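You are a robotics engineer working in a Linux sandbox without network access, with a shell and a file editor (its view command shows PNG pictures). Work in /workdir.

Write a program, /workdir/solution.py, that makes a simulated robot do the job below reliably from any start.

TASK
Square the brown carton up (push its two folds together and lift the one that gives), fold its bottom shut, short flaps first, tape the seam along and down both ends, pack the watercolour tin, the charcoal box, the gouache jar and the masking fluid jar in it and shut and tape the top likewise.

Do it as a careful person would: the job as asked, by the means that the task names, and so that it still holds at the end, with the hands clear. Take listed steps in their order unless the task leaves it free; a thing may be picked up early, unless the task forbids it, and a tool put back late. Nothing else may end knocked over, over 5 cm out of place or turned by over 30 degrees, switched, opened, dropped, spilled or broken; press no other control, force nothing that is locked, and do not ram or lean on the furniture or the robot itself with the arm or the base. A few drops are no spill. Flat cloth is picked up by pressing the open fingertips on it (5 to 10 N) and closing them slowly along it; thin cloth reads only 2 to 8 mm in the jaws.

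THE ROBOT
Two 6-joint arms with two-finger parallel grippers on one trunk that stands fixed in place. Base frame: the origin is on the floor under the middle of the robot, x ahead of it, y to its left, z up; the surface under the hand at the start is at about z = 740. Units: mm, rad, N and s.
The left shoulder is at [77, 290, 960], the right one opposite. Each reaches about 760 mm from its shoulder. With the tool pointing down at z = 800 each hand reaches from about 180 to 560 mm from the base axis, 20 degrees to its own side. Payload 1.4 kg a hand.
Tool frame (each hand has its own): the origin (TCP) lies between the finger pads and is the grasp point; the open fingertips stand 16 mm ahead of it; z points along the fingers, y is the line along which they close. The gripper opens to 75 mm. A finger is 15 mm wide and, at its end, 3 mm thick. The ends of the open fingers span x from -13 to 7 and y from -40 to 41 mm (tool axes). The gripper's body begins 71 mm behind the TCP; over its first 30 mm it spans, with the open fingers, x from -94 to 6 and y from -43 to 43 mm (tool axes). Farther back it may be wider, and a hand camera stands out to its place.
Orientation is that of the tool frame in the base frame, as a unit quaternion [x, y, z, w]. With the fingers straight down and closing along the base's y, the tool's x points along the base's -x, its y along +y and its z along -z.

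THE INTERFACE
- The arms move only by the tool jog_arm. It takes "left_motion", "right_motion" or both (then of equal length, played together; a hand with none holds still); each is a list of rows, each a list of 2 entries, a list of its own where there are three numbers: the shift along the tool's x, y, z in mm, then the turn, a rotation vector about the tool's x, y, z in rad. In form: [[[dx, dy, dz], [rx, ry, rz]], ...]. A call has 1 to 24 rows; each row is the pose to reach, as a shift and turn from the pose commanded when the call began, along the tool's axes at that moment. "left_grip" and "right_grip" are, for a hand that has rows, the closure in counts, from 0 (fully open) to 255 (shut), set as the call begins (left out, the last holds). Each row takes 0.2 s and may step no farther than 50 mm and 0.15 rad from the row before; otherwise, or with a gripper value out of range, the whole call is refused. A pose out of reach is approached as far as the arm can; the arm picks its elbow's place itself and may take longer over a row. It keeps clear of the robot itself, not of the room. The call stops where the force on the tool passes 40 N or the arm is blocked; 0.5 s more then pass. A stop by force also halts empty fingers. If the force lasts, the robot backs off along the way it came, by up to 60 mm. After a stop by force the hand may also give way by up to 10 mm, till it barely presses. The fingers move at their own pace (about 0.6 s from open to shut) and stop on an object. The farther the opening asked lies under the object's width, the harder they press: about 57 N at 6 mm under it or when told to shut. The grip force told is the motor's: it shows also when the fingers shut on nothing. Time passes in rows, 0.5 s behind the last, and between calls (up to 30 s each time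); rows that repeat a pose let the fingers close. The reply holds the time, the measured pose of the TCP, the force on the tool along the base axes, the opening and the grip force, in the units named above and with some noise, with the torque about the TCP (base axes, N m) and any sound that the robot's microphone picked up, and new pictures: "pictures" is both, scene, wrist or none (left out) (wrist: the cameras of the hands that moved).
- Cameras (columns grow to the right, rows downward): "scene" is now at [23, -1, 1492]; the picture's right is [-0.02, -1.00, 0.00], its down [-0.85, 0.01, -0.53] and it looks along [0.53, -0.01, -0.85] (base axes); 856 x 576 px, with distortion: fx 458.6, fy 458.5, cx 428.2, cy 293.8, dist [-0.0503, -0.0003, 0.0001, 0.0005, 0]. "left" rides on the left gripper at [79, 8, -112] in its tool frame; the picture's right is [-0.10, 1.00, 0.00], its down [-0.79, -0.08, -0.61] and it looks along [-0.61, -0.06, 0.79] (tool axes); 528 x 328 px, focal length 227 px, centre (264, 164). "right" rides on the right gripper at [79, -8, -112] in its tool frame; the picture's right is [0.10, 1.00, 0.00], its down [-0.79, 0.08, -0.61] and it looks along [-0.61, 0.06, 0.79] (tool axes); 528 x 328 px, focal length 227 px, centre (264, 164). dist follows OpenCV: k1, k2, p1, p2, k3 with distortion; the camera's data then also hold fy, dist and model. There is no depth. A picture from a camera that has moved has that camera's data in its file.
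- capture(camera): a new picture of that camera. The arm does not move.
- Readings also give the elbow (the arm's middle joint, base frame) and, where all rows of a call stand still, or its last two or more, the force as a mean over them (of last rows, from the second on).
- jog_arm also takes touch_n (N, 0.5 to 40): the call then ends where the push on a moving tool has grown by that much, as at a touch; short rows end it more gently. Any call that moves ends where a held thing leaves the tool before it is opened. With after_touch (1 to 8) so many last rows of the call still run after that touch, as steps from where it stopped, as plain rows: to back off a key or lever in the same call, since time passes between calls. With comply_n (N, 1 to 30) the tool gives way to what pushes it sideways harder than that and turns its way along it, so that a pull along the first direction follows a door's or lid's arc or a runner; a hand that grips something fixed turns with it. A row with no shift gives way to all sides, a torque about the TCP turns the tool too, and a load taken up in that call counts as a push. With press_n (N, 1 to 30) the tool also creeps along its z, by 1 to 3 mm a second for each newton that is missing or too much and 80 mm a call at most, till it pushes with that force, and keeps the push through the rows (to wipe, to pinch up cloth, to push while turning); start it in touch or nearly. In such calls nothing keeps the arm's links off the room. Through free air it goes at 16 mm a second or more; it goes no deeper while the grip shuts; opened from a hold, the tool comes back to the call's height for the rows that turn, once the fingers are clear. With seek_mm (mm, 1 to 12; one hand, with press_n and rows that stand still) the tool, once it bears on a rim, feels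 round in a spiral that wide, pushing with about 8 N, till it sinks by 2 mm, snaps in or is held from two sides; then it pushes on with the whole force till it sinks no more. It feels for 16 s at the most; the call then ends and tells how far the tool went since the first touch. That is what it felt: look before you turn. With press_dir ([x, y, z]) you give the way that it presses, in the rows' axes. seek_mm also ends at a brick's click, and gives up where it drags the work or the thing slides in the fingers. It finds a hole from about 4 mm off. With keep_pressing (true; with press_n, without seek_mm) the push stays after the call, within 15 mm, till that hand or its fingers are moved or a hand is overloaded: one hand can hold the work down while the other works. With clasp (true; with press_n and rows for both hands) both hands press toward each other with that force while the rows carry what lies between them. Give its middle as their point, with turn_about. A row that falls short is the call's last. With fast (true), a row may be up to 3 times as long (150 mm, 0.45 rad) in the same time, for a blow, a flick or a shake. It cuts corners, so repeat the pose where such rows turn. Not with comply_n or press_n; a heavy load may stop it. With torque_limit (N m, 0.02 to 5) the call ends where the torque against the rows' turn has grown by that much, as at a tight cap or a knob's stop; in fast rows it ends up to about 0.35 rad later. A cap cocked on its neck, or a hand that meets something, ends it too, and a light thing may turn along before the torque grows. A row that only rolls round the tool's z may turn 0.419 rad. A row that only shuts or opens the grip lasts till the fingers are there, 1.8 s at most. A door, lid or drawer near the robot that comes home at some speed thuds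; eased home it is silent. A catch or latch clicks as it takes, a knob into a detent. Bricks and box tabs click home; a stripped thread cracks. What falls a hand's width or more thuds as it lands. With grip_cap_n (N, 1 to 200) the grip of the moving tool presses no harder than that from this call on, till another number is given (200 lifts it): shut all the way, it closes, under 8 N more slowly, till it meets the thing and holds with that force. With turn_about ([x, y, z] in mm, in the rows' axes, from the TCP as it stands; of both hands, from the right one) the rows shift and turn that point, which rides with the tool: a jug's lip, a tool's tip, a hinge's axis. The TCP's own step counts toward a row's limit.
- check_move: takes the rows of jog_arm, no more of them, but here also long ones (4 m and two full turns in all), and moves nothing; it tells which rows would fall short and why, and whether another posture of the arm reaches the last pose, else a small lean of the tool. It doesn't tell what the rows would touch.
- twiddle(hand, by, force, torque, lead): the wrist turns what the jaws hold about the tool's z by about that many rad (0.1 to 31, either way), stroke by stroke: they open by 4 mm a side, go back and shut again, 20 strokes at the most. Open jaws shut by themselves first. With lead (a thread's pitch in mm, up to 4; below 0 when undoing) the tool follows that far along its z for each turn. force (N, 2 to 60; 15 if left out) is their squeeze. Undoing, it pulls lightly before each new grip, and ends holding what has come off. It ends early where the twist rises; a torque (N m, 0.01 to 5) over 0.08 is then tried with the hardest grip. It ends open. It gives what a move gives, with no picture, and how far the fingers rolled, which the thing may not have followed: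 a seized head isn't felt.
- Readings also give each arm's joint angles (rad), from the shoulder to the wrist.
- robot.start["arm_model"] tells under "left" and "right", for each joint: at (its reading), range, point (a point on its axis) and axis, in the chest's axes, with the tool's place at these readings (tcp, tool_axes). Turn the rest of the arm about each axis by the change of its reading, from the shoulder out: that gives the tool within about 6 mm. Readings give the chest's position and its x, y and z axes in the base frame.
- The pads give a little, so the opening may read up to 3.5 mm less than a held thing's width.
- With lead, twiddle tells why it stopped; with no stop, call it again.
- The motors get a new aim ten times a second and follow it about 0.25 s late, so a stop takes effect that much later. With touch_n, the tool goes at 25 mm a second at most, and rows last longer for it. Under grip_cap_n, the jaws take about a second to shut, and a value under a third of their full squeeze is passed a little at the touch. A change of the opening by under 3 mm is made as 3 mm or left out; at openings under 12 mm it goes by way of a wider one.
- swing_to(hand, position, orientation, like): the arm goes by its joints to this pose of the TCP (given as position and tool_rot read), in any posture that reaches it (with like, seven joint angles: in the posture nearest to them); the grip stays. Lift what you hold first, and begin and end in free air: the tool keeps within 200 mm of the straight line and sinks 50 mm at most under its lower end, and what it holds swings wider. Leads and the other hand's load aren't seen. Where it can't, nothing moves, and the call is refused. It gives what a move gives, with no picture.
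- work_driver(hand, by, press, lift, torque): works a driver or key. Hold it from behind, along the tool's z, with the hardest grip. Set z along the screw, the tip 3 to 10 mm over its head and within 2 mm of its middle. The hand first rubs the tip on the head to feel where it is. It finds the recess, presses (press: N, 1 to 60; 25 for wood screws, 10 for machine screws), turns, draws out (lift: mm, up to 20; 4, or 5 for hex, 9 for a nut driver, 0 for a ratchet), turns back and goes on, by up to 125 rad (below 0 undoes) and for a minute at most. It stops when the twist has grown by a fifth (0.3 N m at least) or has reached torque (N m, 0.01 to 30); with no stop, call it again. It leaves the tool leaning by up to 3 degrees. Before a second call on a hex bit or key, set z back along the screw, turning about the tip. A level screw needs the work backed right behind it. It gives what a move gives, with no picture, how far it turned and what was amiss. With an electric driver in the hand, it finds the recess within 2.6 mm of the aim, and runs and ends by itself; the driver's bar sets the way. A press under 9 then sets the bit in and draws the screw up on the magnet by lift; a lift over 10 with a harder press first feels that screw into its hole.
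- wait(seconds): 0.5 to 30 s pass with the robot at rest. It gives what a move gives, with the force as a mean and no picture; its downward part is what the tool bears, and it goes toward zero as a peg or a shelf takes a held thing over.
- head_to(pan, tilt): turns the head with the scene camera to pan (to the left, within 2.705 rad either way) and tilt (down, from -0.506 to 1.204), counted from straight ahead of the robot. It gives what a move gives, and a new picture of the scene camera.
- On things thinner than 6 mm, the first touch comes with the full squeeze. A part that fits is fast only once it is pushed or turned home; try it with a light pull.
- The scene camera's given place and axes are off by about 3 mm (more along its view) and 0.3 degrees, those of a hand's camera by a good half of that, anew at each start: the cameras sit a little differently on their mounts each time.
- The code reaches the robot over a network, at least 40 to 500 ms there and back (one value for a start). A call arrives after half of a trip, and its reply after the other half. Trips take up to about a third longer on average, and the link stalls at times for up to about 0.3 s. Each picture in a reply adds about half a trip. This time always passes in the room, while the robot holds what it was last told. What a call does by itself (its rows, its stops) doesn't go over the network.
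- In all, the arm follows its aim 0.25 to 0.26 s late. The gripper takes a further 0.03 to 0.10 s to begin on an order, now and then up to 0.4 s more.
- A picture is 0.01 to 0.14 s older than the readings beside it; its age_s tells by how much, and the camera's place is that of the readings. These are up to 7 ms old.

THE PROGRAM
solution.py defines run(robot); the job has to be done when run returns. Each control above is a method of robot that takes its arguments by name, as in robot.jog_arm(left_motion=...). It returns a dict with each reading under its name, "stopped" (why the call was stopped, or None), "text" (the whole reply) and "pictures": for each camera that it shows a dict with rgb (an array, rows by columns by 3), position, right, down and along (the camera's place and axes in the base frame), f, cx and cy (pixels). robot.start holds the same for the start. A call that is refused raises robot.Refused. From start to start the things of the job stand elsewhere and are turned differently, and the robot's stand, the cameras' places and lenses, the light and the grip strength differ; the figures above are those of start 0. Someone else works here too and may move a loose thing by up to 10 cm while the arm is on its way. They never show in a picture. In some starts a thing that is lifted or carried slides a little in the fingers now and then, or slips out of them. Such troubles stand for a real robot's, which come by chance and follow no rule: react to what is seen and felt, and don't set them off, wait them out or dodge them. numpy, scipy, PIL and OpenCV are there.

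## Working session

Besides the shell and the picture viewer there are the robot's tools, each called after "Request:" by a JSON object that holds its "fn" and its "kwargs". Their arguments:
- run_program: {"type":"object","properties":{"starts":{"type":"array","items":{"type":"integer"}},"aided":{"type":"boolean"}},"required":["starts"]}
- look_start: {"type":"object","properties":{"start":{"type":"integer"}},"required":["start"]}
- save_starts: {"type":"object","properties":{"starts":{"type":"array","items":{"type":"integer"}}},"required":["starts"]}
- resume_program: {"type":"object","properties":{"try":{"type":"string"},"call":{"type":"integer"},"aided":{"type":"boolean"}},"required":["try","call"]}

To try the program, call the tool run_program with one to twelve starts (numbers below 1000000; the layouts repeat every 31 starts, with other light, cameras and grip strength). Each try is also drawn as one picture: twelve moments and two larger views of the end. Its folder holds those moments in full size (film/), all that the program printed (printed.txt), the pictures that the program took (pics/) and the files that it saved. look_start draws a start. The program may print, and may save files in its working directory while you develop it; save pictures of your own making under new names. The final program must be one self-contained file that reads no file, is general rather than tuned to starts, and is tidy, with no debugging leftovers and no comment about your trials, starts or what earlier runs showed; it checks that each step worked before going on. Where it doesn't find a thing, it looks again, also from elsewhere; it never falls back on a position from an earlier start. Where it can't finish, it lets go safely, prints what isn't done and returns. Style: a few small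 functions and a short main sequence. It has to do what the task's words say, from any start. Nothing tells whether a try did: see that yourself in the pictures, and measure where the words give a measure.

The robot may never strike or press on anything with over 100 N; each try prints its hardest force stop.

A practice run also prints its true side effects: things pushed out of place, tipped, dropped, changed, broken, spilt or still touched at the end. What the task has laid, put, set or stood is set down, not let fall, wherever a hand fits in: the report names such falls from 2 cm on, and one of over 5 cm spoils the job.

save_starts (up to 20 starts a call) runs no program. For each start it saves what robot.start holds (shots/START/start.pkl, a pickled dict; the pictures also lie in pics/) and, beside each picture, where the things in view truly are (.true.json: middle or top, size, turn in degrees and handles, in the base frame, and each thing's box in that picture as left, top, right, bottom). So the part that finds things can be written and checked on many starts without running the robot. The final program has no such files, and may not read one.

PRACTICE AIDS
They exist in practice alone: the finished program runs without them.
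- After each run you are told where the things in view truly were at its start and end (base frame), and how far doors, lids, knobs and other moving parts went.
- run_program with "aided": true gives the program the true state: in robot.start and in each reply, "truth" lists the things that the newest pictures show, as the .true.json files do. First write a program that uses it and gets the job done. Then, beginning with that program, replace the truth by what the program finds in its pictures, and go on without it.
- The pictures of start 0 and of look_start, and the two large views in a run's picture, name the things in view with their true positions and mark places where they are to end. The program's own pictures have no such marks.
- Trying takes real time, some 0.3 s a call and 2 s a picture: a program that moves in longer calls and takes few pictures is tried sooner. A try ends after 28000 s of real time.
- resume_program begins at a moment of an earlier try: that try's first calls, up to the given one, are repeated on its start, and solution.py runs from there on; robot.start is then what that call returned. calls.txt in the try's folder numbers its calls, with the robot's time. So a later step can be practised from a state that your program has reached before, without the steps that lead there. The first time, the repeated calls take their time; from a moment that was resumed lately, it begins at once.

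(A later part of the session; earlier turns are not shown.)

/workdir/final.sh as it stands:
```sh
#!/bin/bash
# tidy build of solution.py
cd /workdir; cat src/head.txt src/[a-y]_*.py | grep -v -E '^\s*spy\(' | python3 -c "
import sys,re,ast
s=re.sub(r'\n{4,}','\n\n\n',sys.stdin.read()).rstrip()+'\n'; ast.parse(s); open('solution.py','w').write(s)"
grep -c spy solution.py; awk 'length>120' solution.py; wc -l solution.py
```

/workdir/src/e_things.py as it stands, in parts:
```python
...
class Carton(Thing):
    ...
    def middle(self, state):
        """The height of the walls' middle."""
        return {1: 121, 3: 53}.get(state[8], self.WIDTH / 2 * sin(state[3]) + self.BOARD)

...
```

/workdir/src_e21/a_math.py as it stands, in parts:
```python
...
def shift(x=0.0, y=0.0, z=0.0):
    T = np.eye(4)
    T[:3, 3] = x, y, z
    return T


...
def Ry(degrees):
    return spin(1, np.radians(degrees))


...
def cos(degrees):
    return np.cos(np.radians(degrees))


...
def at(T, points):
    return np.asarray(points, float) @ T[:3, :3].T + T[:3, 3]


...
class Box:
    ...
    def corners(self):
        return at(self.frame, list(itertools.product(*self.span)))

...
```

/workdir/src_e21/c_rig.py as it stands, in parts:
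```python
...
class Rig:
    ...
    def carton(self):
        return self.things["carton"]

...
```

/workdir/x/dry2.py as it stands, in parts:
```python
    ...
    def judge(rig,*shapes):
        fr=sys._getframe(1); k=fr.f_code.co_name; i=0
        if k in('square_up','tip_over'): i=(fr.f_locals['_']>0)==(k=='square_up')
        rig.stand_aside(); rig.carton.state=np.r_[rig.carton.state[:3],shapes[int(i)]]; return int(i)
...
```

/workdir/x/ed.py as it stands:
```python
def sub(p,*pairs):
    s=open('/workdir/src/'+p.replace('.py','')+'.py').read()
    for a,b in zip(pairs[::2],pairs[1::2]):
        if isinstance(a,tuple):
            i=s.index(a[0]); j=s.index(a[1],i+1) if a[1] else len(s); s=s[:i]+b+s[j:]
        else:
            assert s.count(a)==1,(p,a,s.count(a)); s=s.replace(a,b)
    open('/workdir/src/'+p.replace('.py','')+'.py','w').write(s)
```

```bash
cd /workdir; cat src/j_flaps.py src/c_rig.py; cat src/head.txt
```

```text
# ---------------------------------------------------------------- the flaps

SHORT, LONG = 4, 6


def arc(angle, radius, gap):
    """How far inward and upward of its hinge a point lies that keeps a gap behind a folded flap."""
    return radius * sin(angle) - gap * cos(angle), radius * cos(angle) + gap * sin(angle)


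def at_short_flaps(rig, inward, height, tilt, roll=0):
    """Both hands at the short flaps. A roll of 90 turns the fingers' straight backs to the end walls."""
    def pose(side):
        hand = lean(15 - roll / 18, -side * tilt, x=heading(180 - side * roll, 0))
        return fingertip(rig.carton.top, (roll / 4 - 12, side * (101 - inward), height - 6), hand, (-3, 0, 16))

    return rig.both(pose)


def on_short_flaps(rig, angle, force):
    return rig.both(lambda side: force * rig.carton.frame[:3, :3] @ (0, -side * cos(angle), -sin(angle)))


def flaps_at(rig, pair, *angles):
    """Look at the carton; tells whether both flaps of a pair stand at the first of the angles rather than another."""
    shapes = np.tile(rig.carton.state[3:], (len(angles) ** 2, 1))
    shapes[:, pair - 3:pair - 1] = list(itertools.product(angles, repeat=2))
    return judge(rig, *shapes) == 0


def open_short_flaps(rig):
    """Bend the short flaps outward, to make room for the hand."""
    flaps_at(rig, SHORT, 0, -57)
    approach(rig, "carton", lambda: [at_short_flaps(rig, 26, 110, 10)], 0)
    rig.move(at_short_flaps(rig, 24, 55, 10), settle=1)
    for angle, force in ((0, 1), (-25, 3), (-55, 4), (-85, 4), (-112, 4)):
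        rig.move(at_short_flaps(rig, *arc(angle, 55, -4), 10), on_short_flaps(rig, angle, -force), step=12, hold=0)
    spy(rig, "open", 0)
    rig.relax(at_short_flaps(rig, *arc(-60, 55, -4), 10), step=15, hold=0)
    rig.move(at_short_flaps(rig, -15, 105, 10))
    if not flaps_at(rig, SHORT, -57, 0):
        raise Trouble("a short flap doesn't stay open")


def true_up(rig):
    """Pinch both short flaps with the hands held square, which squares the standing carton's walls."""
    def astride(height):
        return rig.both(lambda side: rig.carton.top @ shift(0, side * 102, height) @ lean(35, 0))

    approach(rig, "carton", lambda: [astride(105)], 50)
    rig.move(astride(46), step=15, settle=1)
    rig.grip(dict.fromkeys(rig.arms, 0))
    rig.move(astride(46), settle=1)
    spy(rig, "true", 0)
    rig.grip(dict.fromkeys(rig.arms, 50))
    rig.move(astride(105))
    judge(rig, (86, *rig.carton.state[4:]))
    if abs(rig.carton.state[3] - 90) > 8:
        raise Trouble("the carton's walls are askew")


def fold_short_flaps(rig):
    """Fold both short flaps in, and so far down that they spring back to level."""
    def at_angle(angle, gap=0):
        tilt = np.interp(angle, (-60, 0, 100, 120, 140, 165), (55, 36, 36, 32, 26, 16))
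        roll = np.interp(angle, (10, 90), (0, 90))
        gap += 2 + 3 * cos(roll) + 10 * sin(roll) * abs(cos(angle + tilt))
        return *arc(angle, np.interp(angle, (-30, 40), (47, 56)), gap), tilt, roll

    start = -57 * (rig.carton.state[8] == 3)
    flaps_at(rig, SHORT, start, -25, 92)
    if abs(rig.carton.state[3] - 90) > 5.5 and not rig.carton.state[4:6].any():
        true_up(rig)
    outward, low, tilt, _ = at_angle(start, 19)
    approach(rig, "carton", lambda: [at_short_flaps(rig, outward - 22, low + 30, tilt)], 0)
    rig.move(at_short_flaps(rig, outward, low, tilt), settle=1)
    for angle in *np.linspace(start, 120, 7), 140, 155, 165:
        rig.move(at_short_flaps(rig, *at_angle(angle)), on_short_flaps(rig, angle, 3.5 * (angle > start)),
                 step=12, angle=0.14, hold=2 * (angle == 165))
    spy(rig, "shorts", 0)
    if max(np.hypot(*(arm.pose - arm.goal)[1:3, 3]) for arm in rig.arms) > 16:
        raise Trouble("the short flaps don't go down")
    for angle, force in ((140, 2), (115, 1), (92, 0)):
        rig.move(at_short_flaps(rig, *at_angle(angle)), on_short_flaps(rig, angle, force), step=7, hold=0)
    rig.move(at_short_flaps(rig, 35, 90, 40, 90))
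    spy(rig, "shorts", 1)
    if not flaps_at(rig, SHORT, 92, -40):
        raise Trouble("a short flap doesn't stay shut")


def at_long_flap(rig, arm, inward, height, along, ahead=20):
    """The left hand at the near long flap, or the right hand at the far one."""
    hand = lean(ahead, -arm.side * 54, x=arm.side * Y)
    return fingertip(rig.carton.top, (arm.side * (inward - 71), arm.side * along, height - 2), hand)


def fold_long_flap(rig, hand):
    """Fold a hand's long flap down; it springs half way back.

    The fingertips slide on the card, and the carton on the table. So the hand pushes square to its flap, while the
    other one holds against it at the opposite wall."""
    carton, brace = rig.carton, rig.other(hand)

    def overhead(arm):
        return at_long_flap(rig, arm, -24, 98, 20)

    def at_wall(gap, height=-14):
        return at_long_flap(rig, brace, 1.5 * brace.side - 6.5 - gap, height, -4, 19 + 11 * brace.side)

    approach(rig, "carton", lambda: [{arm: overhead(arm) for arm in rig.arms}], 0)
    rig.move({hand: at_long_flap(rig, hand, -22, 56, -9), brace: [at_wall(20, 40), at_wall(10)]}, settle=1)
    for angle, force in (0, 1), (10, 4), (20, 6), (32, 7), (45, 7), (60, 7), (75, 7), (92, 8):
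        point = *arc(angle, np.interp(angle, (25, 45), (54, 49)), 6), np.interp(angle, (0, 50), (-9, 0))
        inward = force * cos(angle) * hand.side * carton.frame[:3, 0]
        rig.move({hand: at_long_flap(rig, hand, *point), brace: at_wall(0)},
                 {hand: inward - force * sin(angle) * UP, brace: -0.8 * inward}, step=10)
        spy(rig, "longs", 0)
    if hand.pose[2, 3] > hand.goal[2, 3] + 13 or not all(near(arm.pose, arm.goal, 18, 0.2) for arm in rig.arms):
        raise Trouble("a long flap doesn't go down")
    rig.relax({hand: at_long_flap(rig, hand, 36, 72, 10), brace: at_wall(14)}, step=12, hold=0)
    rig.move({hand: overhead(hand), brace: [at_wall(20, 40), overhead(brace)]})
    carton.state[LONG + (hand is rig.left)] = 48


def fold_long_flaps(rig):
    flaps_at(rig, LONG, 0, 22, 48)
    if not near(rig.carton.frame, rig.work, 35, 0.2):
        swivel(rig, 0)
    fold_long_flap(rig, rig.right)
    fold_long_flap(rig, rig.left)
    if not flaps_at(rig, LONG, 50, 0):
        raise Trouble("a long flap doesn't stay bent")
# ---------------------------------------------------------------- moving

def spaced(ways, step, angle):
    """Fill in poses so that no hand's step is longer than given, and shorter where the arm is nearly stretched;
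    all ways end up equally long."""
    def steps(arm, A, B):
        return max(*np.divide(apart(A, B), (step, angle)), abs(arm.solve(A)[2] - arm.solve(B)[2]) * 150 / step)

    count = max(map(len, ways.values()))
    ways = {arm: way + way[-1:] * (count - len(way)) for arm, way in ways.items()}
    rows = {arm: [] for arm in ways}
    for i in range(count - 1):
        parts = max(1, int(np.ceil(max(steps(arm, *way[i:i + 2]) for arm, way in ways.items()) - 1e-6)))
        for arm, way in ways.items():
            rows[arm] += [blend(way[i], way[i + 1], (j + 1) / parts) for j in range(parts)]
    return rows


class Rig:
    """The robot with its two arms, and what is known of the room."""

    def __init__(self, robot):
        self.robot, self.heard = robot, []
        self.left, self.right = self.arms = Arm("left"), Arm("right")
        self.fixed = [Box(np.eye(4), (-100, 1500), (-1500, 1500), (0, TABLE)),
                      Box(np.eye(4), (-200, 160), (-215, 215), (0, 885)),
                      Box(np.eye(4), (-100, -10), (-70, 70), (0, 1600)),
                      *(Box(np.eye(4), (0, 115), (235 * side, 365 * side), (0, 1000)) for side in (1, -1))]
        self.things, self.head, self.table_colours = the_things(), np.eye(4), []
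        self.front = self.left_edge = self.back = self.work = None
        self.known, self.homes = set(), {}
        for arm in self.arms:
            arm.read(robot.start)
            arm.anchor()
            arm.rest()
            arm.camera = inv(arm.pose) @ camera_of(robot.start["pictures"][arm.name])

    @property
    def carton(self):
        return self.things["carton"]

    @property
    def gun(self):
        return self.things["tape gun"]

    def both(self, value):
        """A value for each arm, given as a function of its side."""
        return {arm: value(arm.side) for arm in self.arms}

    def other(self, arm):
        return self.right if arm is self.left else self.left

    def boxes(self, but=()):
        return self.fixed + [box for name in sorted(self.known - set(but)) for box in self.things[name].boxes()]

    def call(self, control, **arguments):
        try:
            reply = getattr(self.robot, control)(**arguments)
        except self.robot.Refused as refusal:
            raise Trouble(f"a call was refused: {refusal}") from None
        self.heard += [sound.strip() for sound in (reply.get("heard") or "").split(",") if sound]
        if "left_width" in reply:
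            for arm in self.arms:
                arm.read(reply)
        return reply

    def look(self, arm=None):
        """A view from a hand's camera, or from the head's."""
        name = arm.name if arm else "scene"
        picture = self.call("capture", camera=name)["pictures"][name]
        camera = arm.pose @ arm.camera if arm else camera_of(picture) @ self.head
        table = patch(range(380, 600, 10), range(-650, 130, 10), TABLE)
        bare = np.min([box.distance(table) for box in self.boxes()[1:]], 0) > 25
        return View(picture, camera, self.arms, table[bare], (arm or self).table_colours)

    def send(self, commands, grips=None, cap=200):
        options = {}
        rows = spaced({arm: [arm.command] + way for arm, way in commands.items()}, 49, 0.148)
        for arm, width in (grips or {}).items():
            options.update({arm.name + "_grip": round(255 * (1 - width / 75)), "grip_cap_n": cap})
        for first in range(0, max(map(len, rows.values())), 24):
            for arm, way in rows.items():
                steps = [inv(arm.command) @ T for T in way[first:first + 24]]
                options[arm.name + "_motion"] = [[T[:3, 3].tolist(), turn_of(T).tolist()] for T in steps]
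                arm.command = way[first:first + 24][-1]
            reply = self.call("jog_arm", **options)
            why = reply["stopped"] or next((key for key in reply if "out of reach" in key or "short" in key), None)
            if why:
                for arm in rows:
                    arm.anchor()
                if "blocked" in why and all(near(arm.pose, arm.goal, 16, 0.1) for arm in rows):
                    return
                for arm in rows:
                    arm.barred += [arm.goal] * ("left the tool" not in why)
                raise Trouble(f"a move ended early: {why}")

    def move(self, ways, push=None, step=25, angle=0.09, hold=1, settle=0, **options):
        """Straight lines through the poses (one, or a list) of each arm, while its push goes over to the given one."""
        ways = spaced({arm: [arm.goal] + (way if isinstance(way, list) else [way]) for arm, way in ways.items()},
                      step, angle)
        changes = {arm: (push or {}).get(arm, arm.push) - arm.push for arm in ways}
        count = max(max(len(ways[arm]), int(np.linalg.norm(changes[arm]) / 4)) for arm in ways)
        commands = {arm: [] for arm in ways}
        for arm, way in ways.items():
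            for T in way + way[-1:] * (count - len(way)):
                arm.push = arm.push + changes[arm] / count
                commands[arm].append(arm.aim(T))
        self.send({arm: way + way[-1:] * hold for arm, way in commands.items()}, **options)
        for _ in range(settle):
            for arm in ways:
                arm.correct()
            self.send({arm: [arm.aim(arm.goal)] * 2 for arm in ways})

    def relax(self, ways, **options):
        """Move on, and stop pushing."""
        self.move(ways, dict.fromkeys(ways, np.zeros(3)), **options)

    def grip(self, widths, cap=200):
        """Open or shut the fingers; they press no harder than the cap (N)."""
        self.move({arm: arm.goal for arm in widths}, hold=3 if cap == 200 else 6, grips=widths, cap=cap)

    def travel(self, goals, grips=None, **options):
        """Go through free air to a pose or a posture for each arm, round whatever is in the way."""
        postures = {}
        for arm, goal in goals.items():
            if goal.ndim == 2 and arm.slack(goal) < -0.06:
                raise Trouble(f"the {arm.name} hand can't reach {goal[:3, 3].round()}")
            postures[arm] = arm.solve(goal) if goal.ndim == 2 else goal
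            arm.push, arm.width = np.zeros(3), max(arm.width, (grips or {}).get(arm, 0))
        if len(goals) == 2:
            ways = {arm: plan(arm, q, self.boxes(), None) for arm, q in postures.items()}
            count = max(map(len, ways.values()))
            ways = {arm: way[np.linspace(0, len(way) - 1, count).round().astype(int)] for arm, way in ways.items()}
            gaps = self.left.clearance(ways[self.left], [], self.right, ways[self.right])
            if gaps.min() >= min(22, gaps[0] - 2, gaps[-1] - 2):
                return self.follow(ways, grips=grips, **options)
        for arm in sorted(goals, key=lambda a: -a.clearance(postures[a], [], self.other(a))):
            grip = {arm: grips[arm]} if arm in (grips or {}) else None
            self.follow({arm: plan(arm, postures[arm], self.boxes(), self.other(arm))}, grips=grip, **options)

    def stand_aside(self):
        if any(np.abs(arm.want - ASIDE).max() > 0.05 for arm in self.arms):
            self.travel({arm: ASIDE for arm in self.arms})

    def confirm(self, arm):
        """Tell the robot outright which pose is commanded, since rows only count from there."""
        self.call("swing_to", hand=arm.name, position=arm.command[:3, 3].tolist(),
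                  orientation=Rotation.from_matrix(arm.command[:3, :3]).as_quat().tolist(),
                  like=np.insert(arm.q, 2, 0).tolist())

    def follow(self, ways, **options):
        """Go through closely spaced postures; with a thing in the hand, at half the pace."""
        poses = {arm: arm.frames(way)[-1] for arm, way in ways.items()}
        pace = np.array([46, 0.14]) / (1 + any(arm.held for arm in ways))
        count, kept = max(map(len, ways.values())), [0]
        for i in range(1, count - 1):
            if not all(near(way[kept[-1]], way[i + 1], *0.95 * pace) for way in poses.values()):
                kept.append(i)
        self.move({arm: list(way[kept[1:] + [-1]]) for arm, way in poses.items()}, None, *pace, **options)

"""Erect a flat carton, tape its bottom, pack four things in it and tape its top, with two arms.

The things are found by fitting their silhouettes to the pictures. Every step looks first, checks what it has done,
and is tried again after a trouble. Lengths are in mm, forces in N, and angles in degrees unless said otherwise.
"""
```

```bash
cd /workdir/x; cat > e25.py <<'EOF'
from ed import sub
sub('i_turn', '''        ahead = corners[:, 0].max()
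''', '''        ahead = corners[:, 0].max()
        askew = (carton.middle(carton.state) - pivot) * cos(carton.state[3]) * (turns == 1)
''')
sub('i_turn', '''shift(*at(Ry(angle), (-ahead, 0, pivot))),''', '''shift(*at(Ry(angle), (-ahead, askew, pivot))),''')
sub('i_turn', '''    shapes = [(88, 0, 0, 0, 0, turns), (88, *[90 * (turns == 2)] * 4, turns - 1)]
    for _ in range(3):
        if judge(rig, *shapes) == 0:
            return
''', '''    shapes = [(88, 0, 0, 0, 0, turns), (88, *[90 * (turns == 2)] * 4, turns - 1)]
    shapes += [(angle, 0, 0, 0, 0, tipped) for angle in (72, 104) for tipped in (1, 0) if turns == 1]
    for _ in range(3):
        judge(rig, *shapes)
        if carton.state[8] == turns:
            return
''')
EOF
python3 e25.py; cd ..; sed -n 38,66p src/i_turn.py; cat x/dry2.py | head -60; ls runs | tail -12
```

```text
    rig.move(clasping(rig, *stages[0]), step=5, hold=0)
    rig.move(clasping(rig, *stages[0]), squeeze(stages[0][0]), hold=2)
    for stage in stages[1:]:
        rig.move(clasping(rig, *stage), squeeze(stage[0]), step=12, hold=0)
        spy(rig, "carry", 0)
        if np.linalg.norm(at(rig.left.pose, TIP) - at(rig.right.pose, TIP)) < 180:
            raise Trouble("the carton has slipped from between the hands")
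    rig.relax(clasping(rig, *stages[-1], 25), step=12)
    rig.move(above(rig, *stages[-1]))


def tip_over(rig, turns):
    """Give the carton a quarter turn away from the robot: in the air at first, then about its far edge on the table."""
    carton = rig.carton

    def way():
        corners = at(inv(carton.frame), np.vstack(carton.parts(carton.state)))
        pivot = corners[:, 2].max() - 37
        ahead = corners[:, 0].max()
        askew = (carton.middle(carton.state) - pivot) * cos(carton.state[3]) * (turns == 1)
        edges = carton.frame @ shift(ahead), rig.work @ shift(-carton.middle(carton.state))
        stages = (0, 0), (0, 14), (15, 17), (30, 19), (45, 17), (58, 10), (68, 2), (79, -1), (90, -3)
        return [(up(blend(*edges, min(angle / 58, 1)), lift) @ shift(*at(Ry(angle), (-ahead, askew, pivot))),
                 [24 + 74 * min(angle / 72, 1)] * 2, (48, 48)) for angle, lift in stages]

    shapes = [(88, 0, 0, 0, 0, turns), (88, *[90 * (turns == 2)] * 4, turns - 1)]
    shapes += [(angle, 0, 0, 0, 0, tipped) for angle in (72, 104) for tipped in (1, 0) if turns == 1]
    for _ in range(3):
        judge(rig, *shapes)
# kinematic dry run of the whole job on true layouts, with collision warnings: dry2.py n [n...]
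import core,sys,time
from core import *
core.DRY=True; P=core._print
def fakedraw(rig,name):
    old=core.drag; seen=[]
    core.drag=lambda rig,name,poses,frames,force:(old(rig,name,poses,frames,force),seen.append(frames))
    try: draw_near(rig,name)
    finally: core.drag=old
    F=seen[0]; rig.things[name].expect(blend(F[0],F[-1],1.15)); P('draw',rig.things[name].state.round(),end=' ')
def go(n):
    rig=fake(n); st=rig.robot.start; clock=[0]; warn={}; now=['']
    class R:
        start=st; Refused=ZeroDivisionError
        def __getattr__(s,k):
            def f(**kw):
                clock[0]+=0.2*max([len(v) for k,v in kw.items() if 'motion' in k]+[0])+.7
                for a in rig.arms:
                    if a.name+'_grip' in kw:
                        a.width=75*(1-kw[a.name+'_grip']/255); fr=sys._getframe(); names=[]
                        while fr: names.append(fr.f_code.co_name); fr=fr.f_back
                        if 'pick' in names: a.width=min((t for k,t in rig.things.items() if k!='carton'),key=lambda t:np.hypot(*(t.state[:2]-a.goal[:2,3]))).width-1
                        elif {'lead_by_flap','true_up'}&set(names) and a.width<1: a.width=3
                    a.q=a.want
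                return dict(stopped=None,heard='rip, rip, rip')
            return f
    rig.robot=R(); rig.look=lambda arm=None:None
    def sight(rig,name,*a,**k): rig.known.add(name); return 1
    def judge(rig,*shapes):
        fr=sys._getframe(1); k=fr.f_code.co_name; i=0
        if k in('square_up','tip_over'): i=(fr.f_locals['_']>0)==(k=='square_up')
        rig.stand_aside(); rig.carton.state=np.r_[rig.carton.state[:3],shapes[int(i)]]; return int(i)
    core.judge=judge; core.draw_near=fakedraw; core.tape_shows=lambda *a:1; core.sight=sight; core.feel_table=lambda rig,poses: rig.move(poses); core.print=lambda *a,**k:None
    old=core.Arm.aim
    def aim(a,T):
        r=old(a,T); fr=sys._getframe(); names=[]
        while fr: names.append(fr.f_code.co_name); fr=fr.f_back
        where=next(k for k in names if k not in ('aim','move','relax','grip','follow','<dictcomp>','<listcomp>','roll','shear','stand_aside','first_end','seam','last_end','cover'))
        def note(k,v,lim):
            key=now[0],where,a.name[0],k
            if v<lim and v<warn.get(key,(99,))[0]: warn[key]=(round(float(v),2 if k=='slack' else None),[int(x) for x in T[:3,3]])
        note('slack',a.slack(T),0.03)
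        if where!='travel':
            c,rad=a.balls(a.want); c,rad=c[3:],rad[3:]
            for k,b in zip(('trunk','pole','shL','shR','leaflet','kit'),rig.fixed[1:]): note(k,(b.distance(c)-rad).min(),5)
            for k in rig.known-{'carton'}:
                if where not in('pick','put') and not rig.things[k].level: note(k[:5],min((b.distance(c)-rad).min() for b in rig.things[k].boxes()),0)
        return r
    core.Arm.aim=aim; t0=time.time()
    try:
        for i,(_,step,*args) in enumerate(STEPS):
            now[0]=i
            if i: step(rig,*args)
    except Trouble as e: warn['FAIL',now[0]]=str(e),[f.name for f in traceback.extract_tb(e.__traceback__)[1:]]
    core.Arm.aim=old
    P(n,'t=%d cpu %d'%(clock[0],time.time()-t0),'; '.join(' '.join(map(str,k))+' '+str(v) for k,v in warn.items()),flush=True)
for n in sys.argv[1:]: go(int(n))
094_start1017
094_start1018
094_start1019
094_start1021
095_start1001
095_start1012
095_start1013
095_start1015
095_start1016
095_start1017
095_start1018
095_start1019
```

```bash
cd /workdir/x; timeout 200 python3 dry2.py 26 | cut -c1-900; cd ..; ./final.sh
```

```text
26 t=1091 cpu 44 5 carry l trunk (4, [343, 58, 885]); 6 carry l trunk (4, [343, 58, 885]); 18 carry l trunk (-7, [294, 44, 814]); 18 lay_tape r trunk (-1, [210, 115, 931])
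0
2110 solution.py
```

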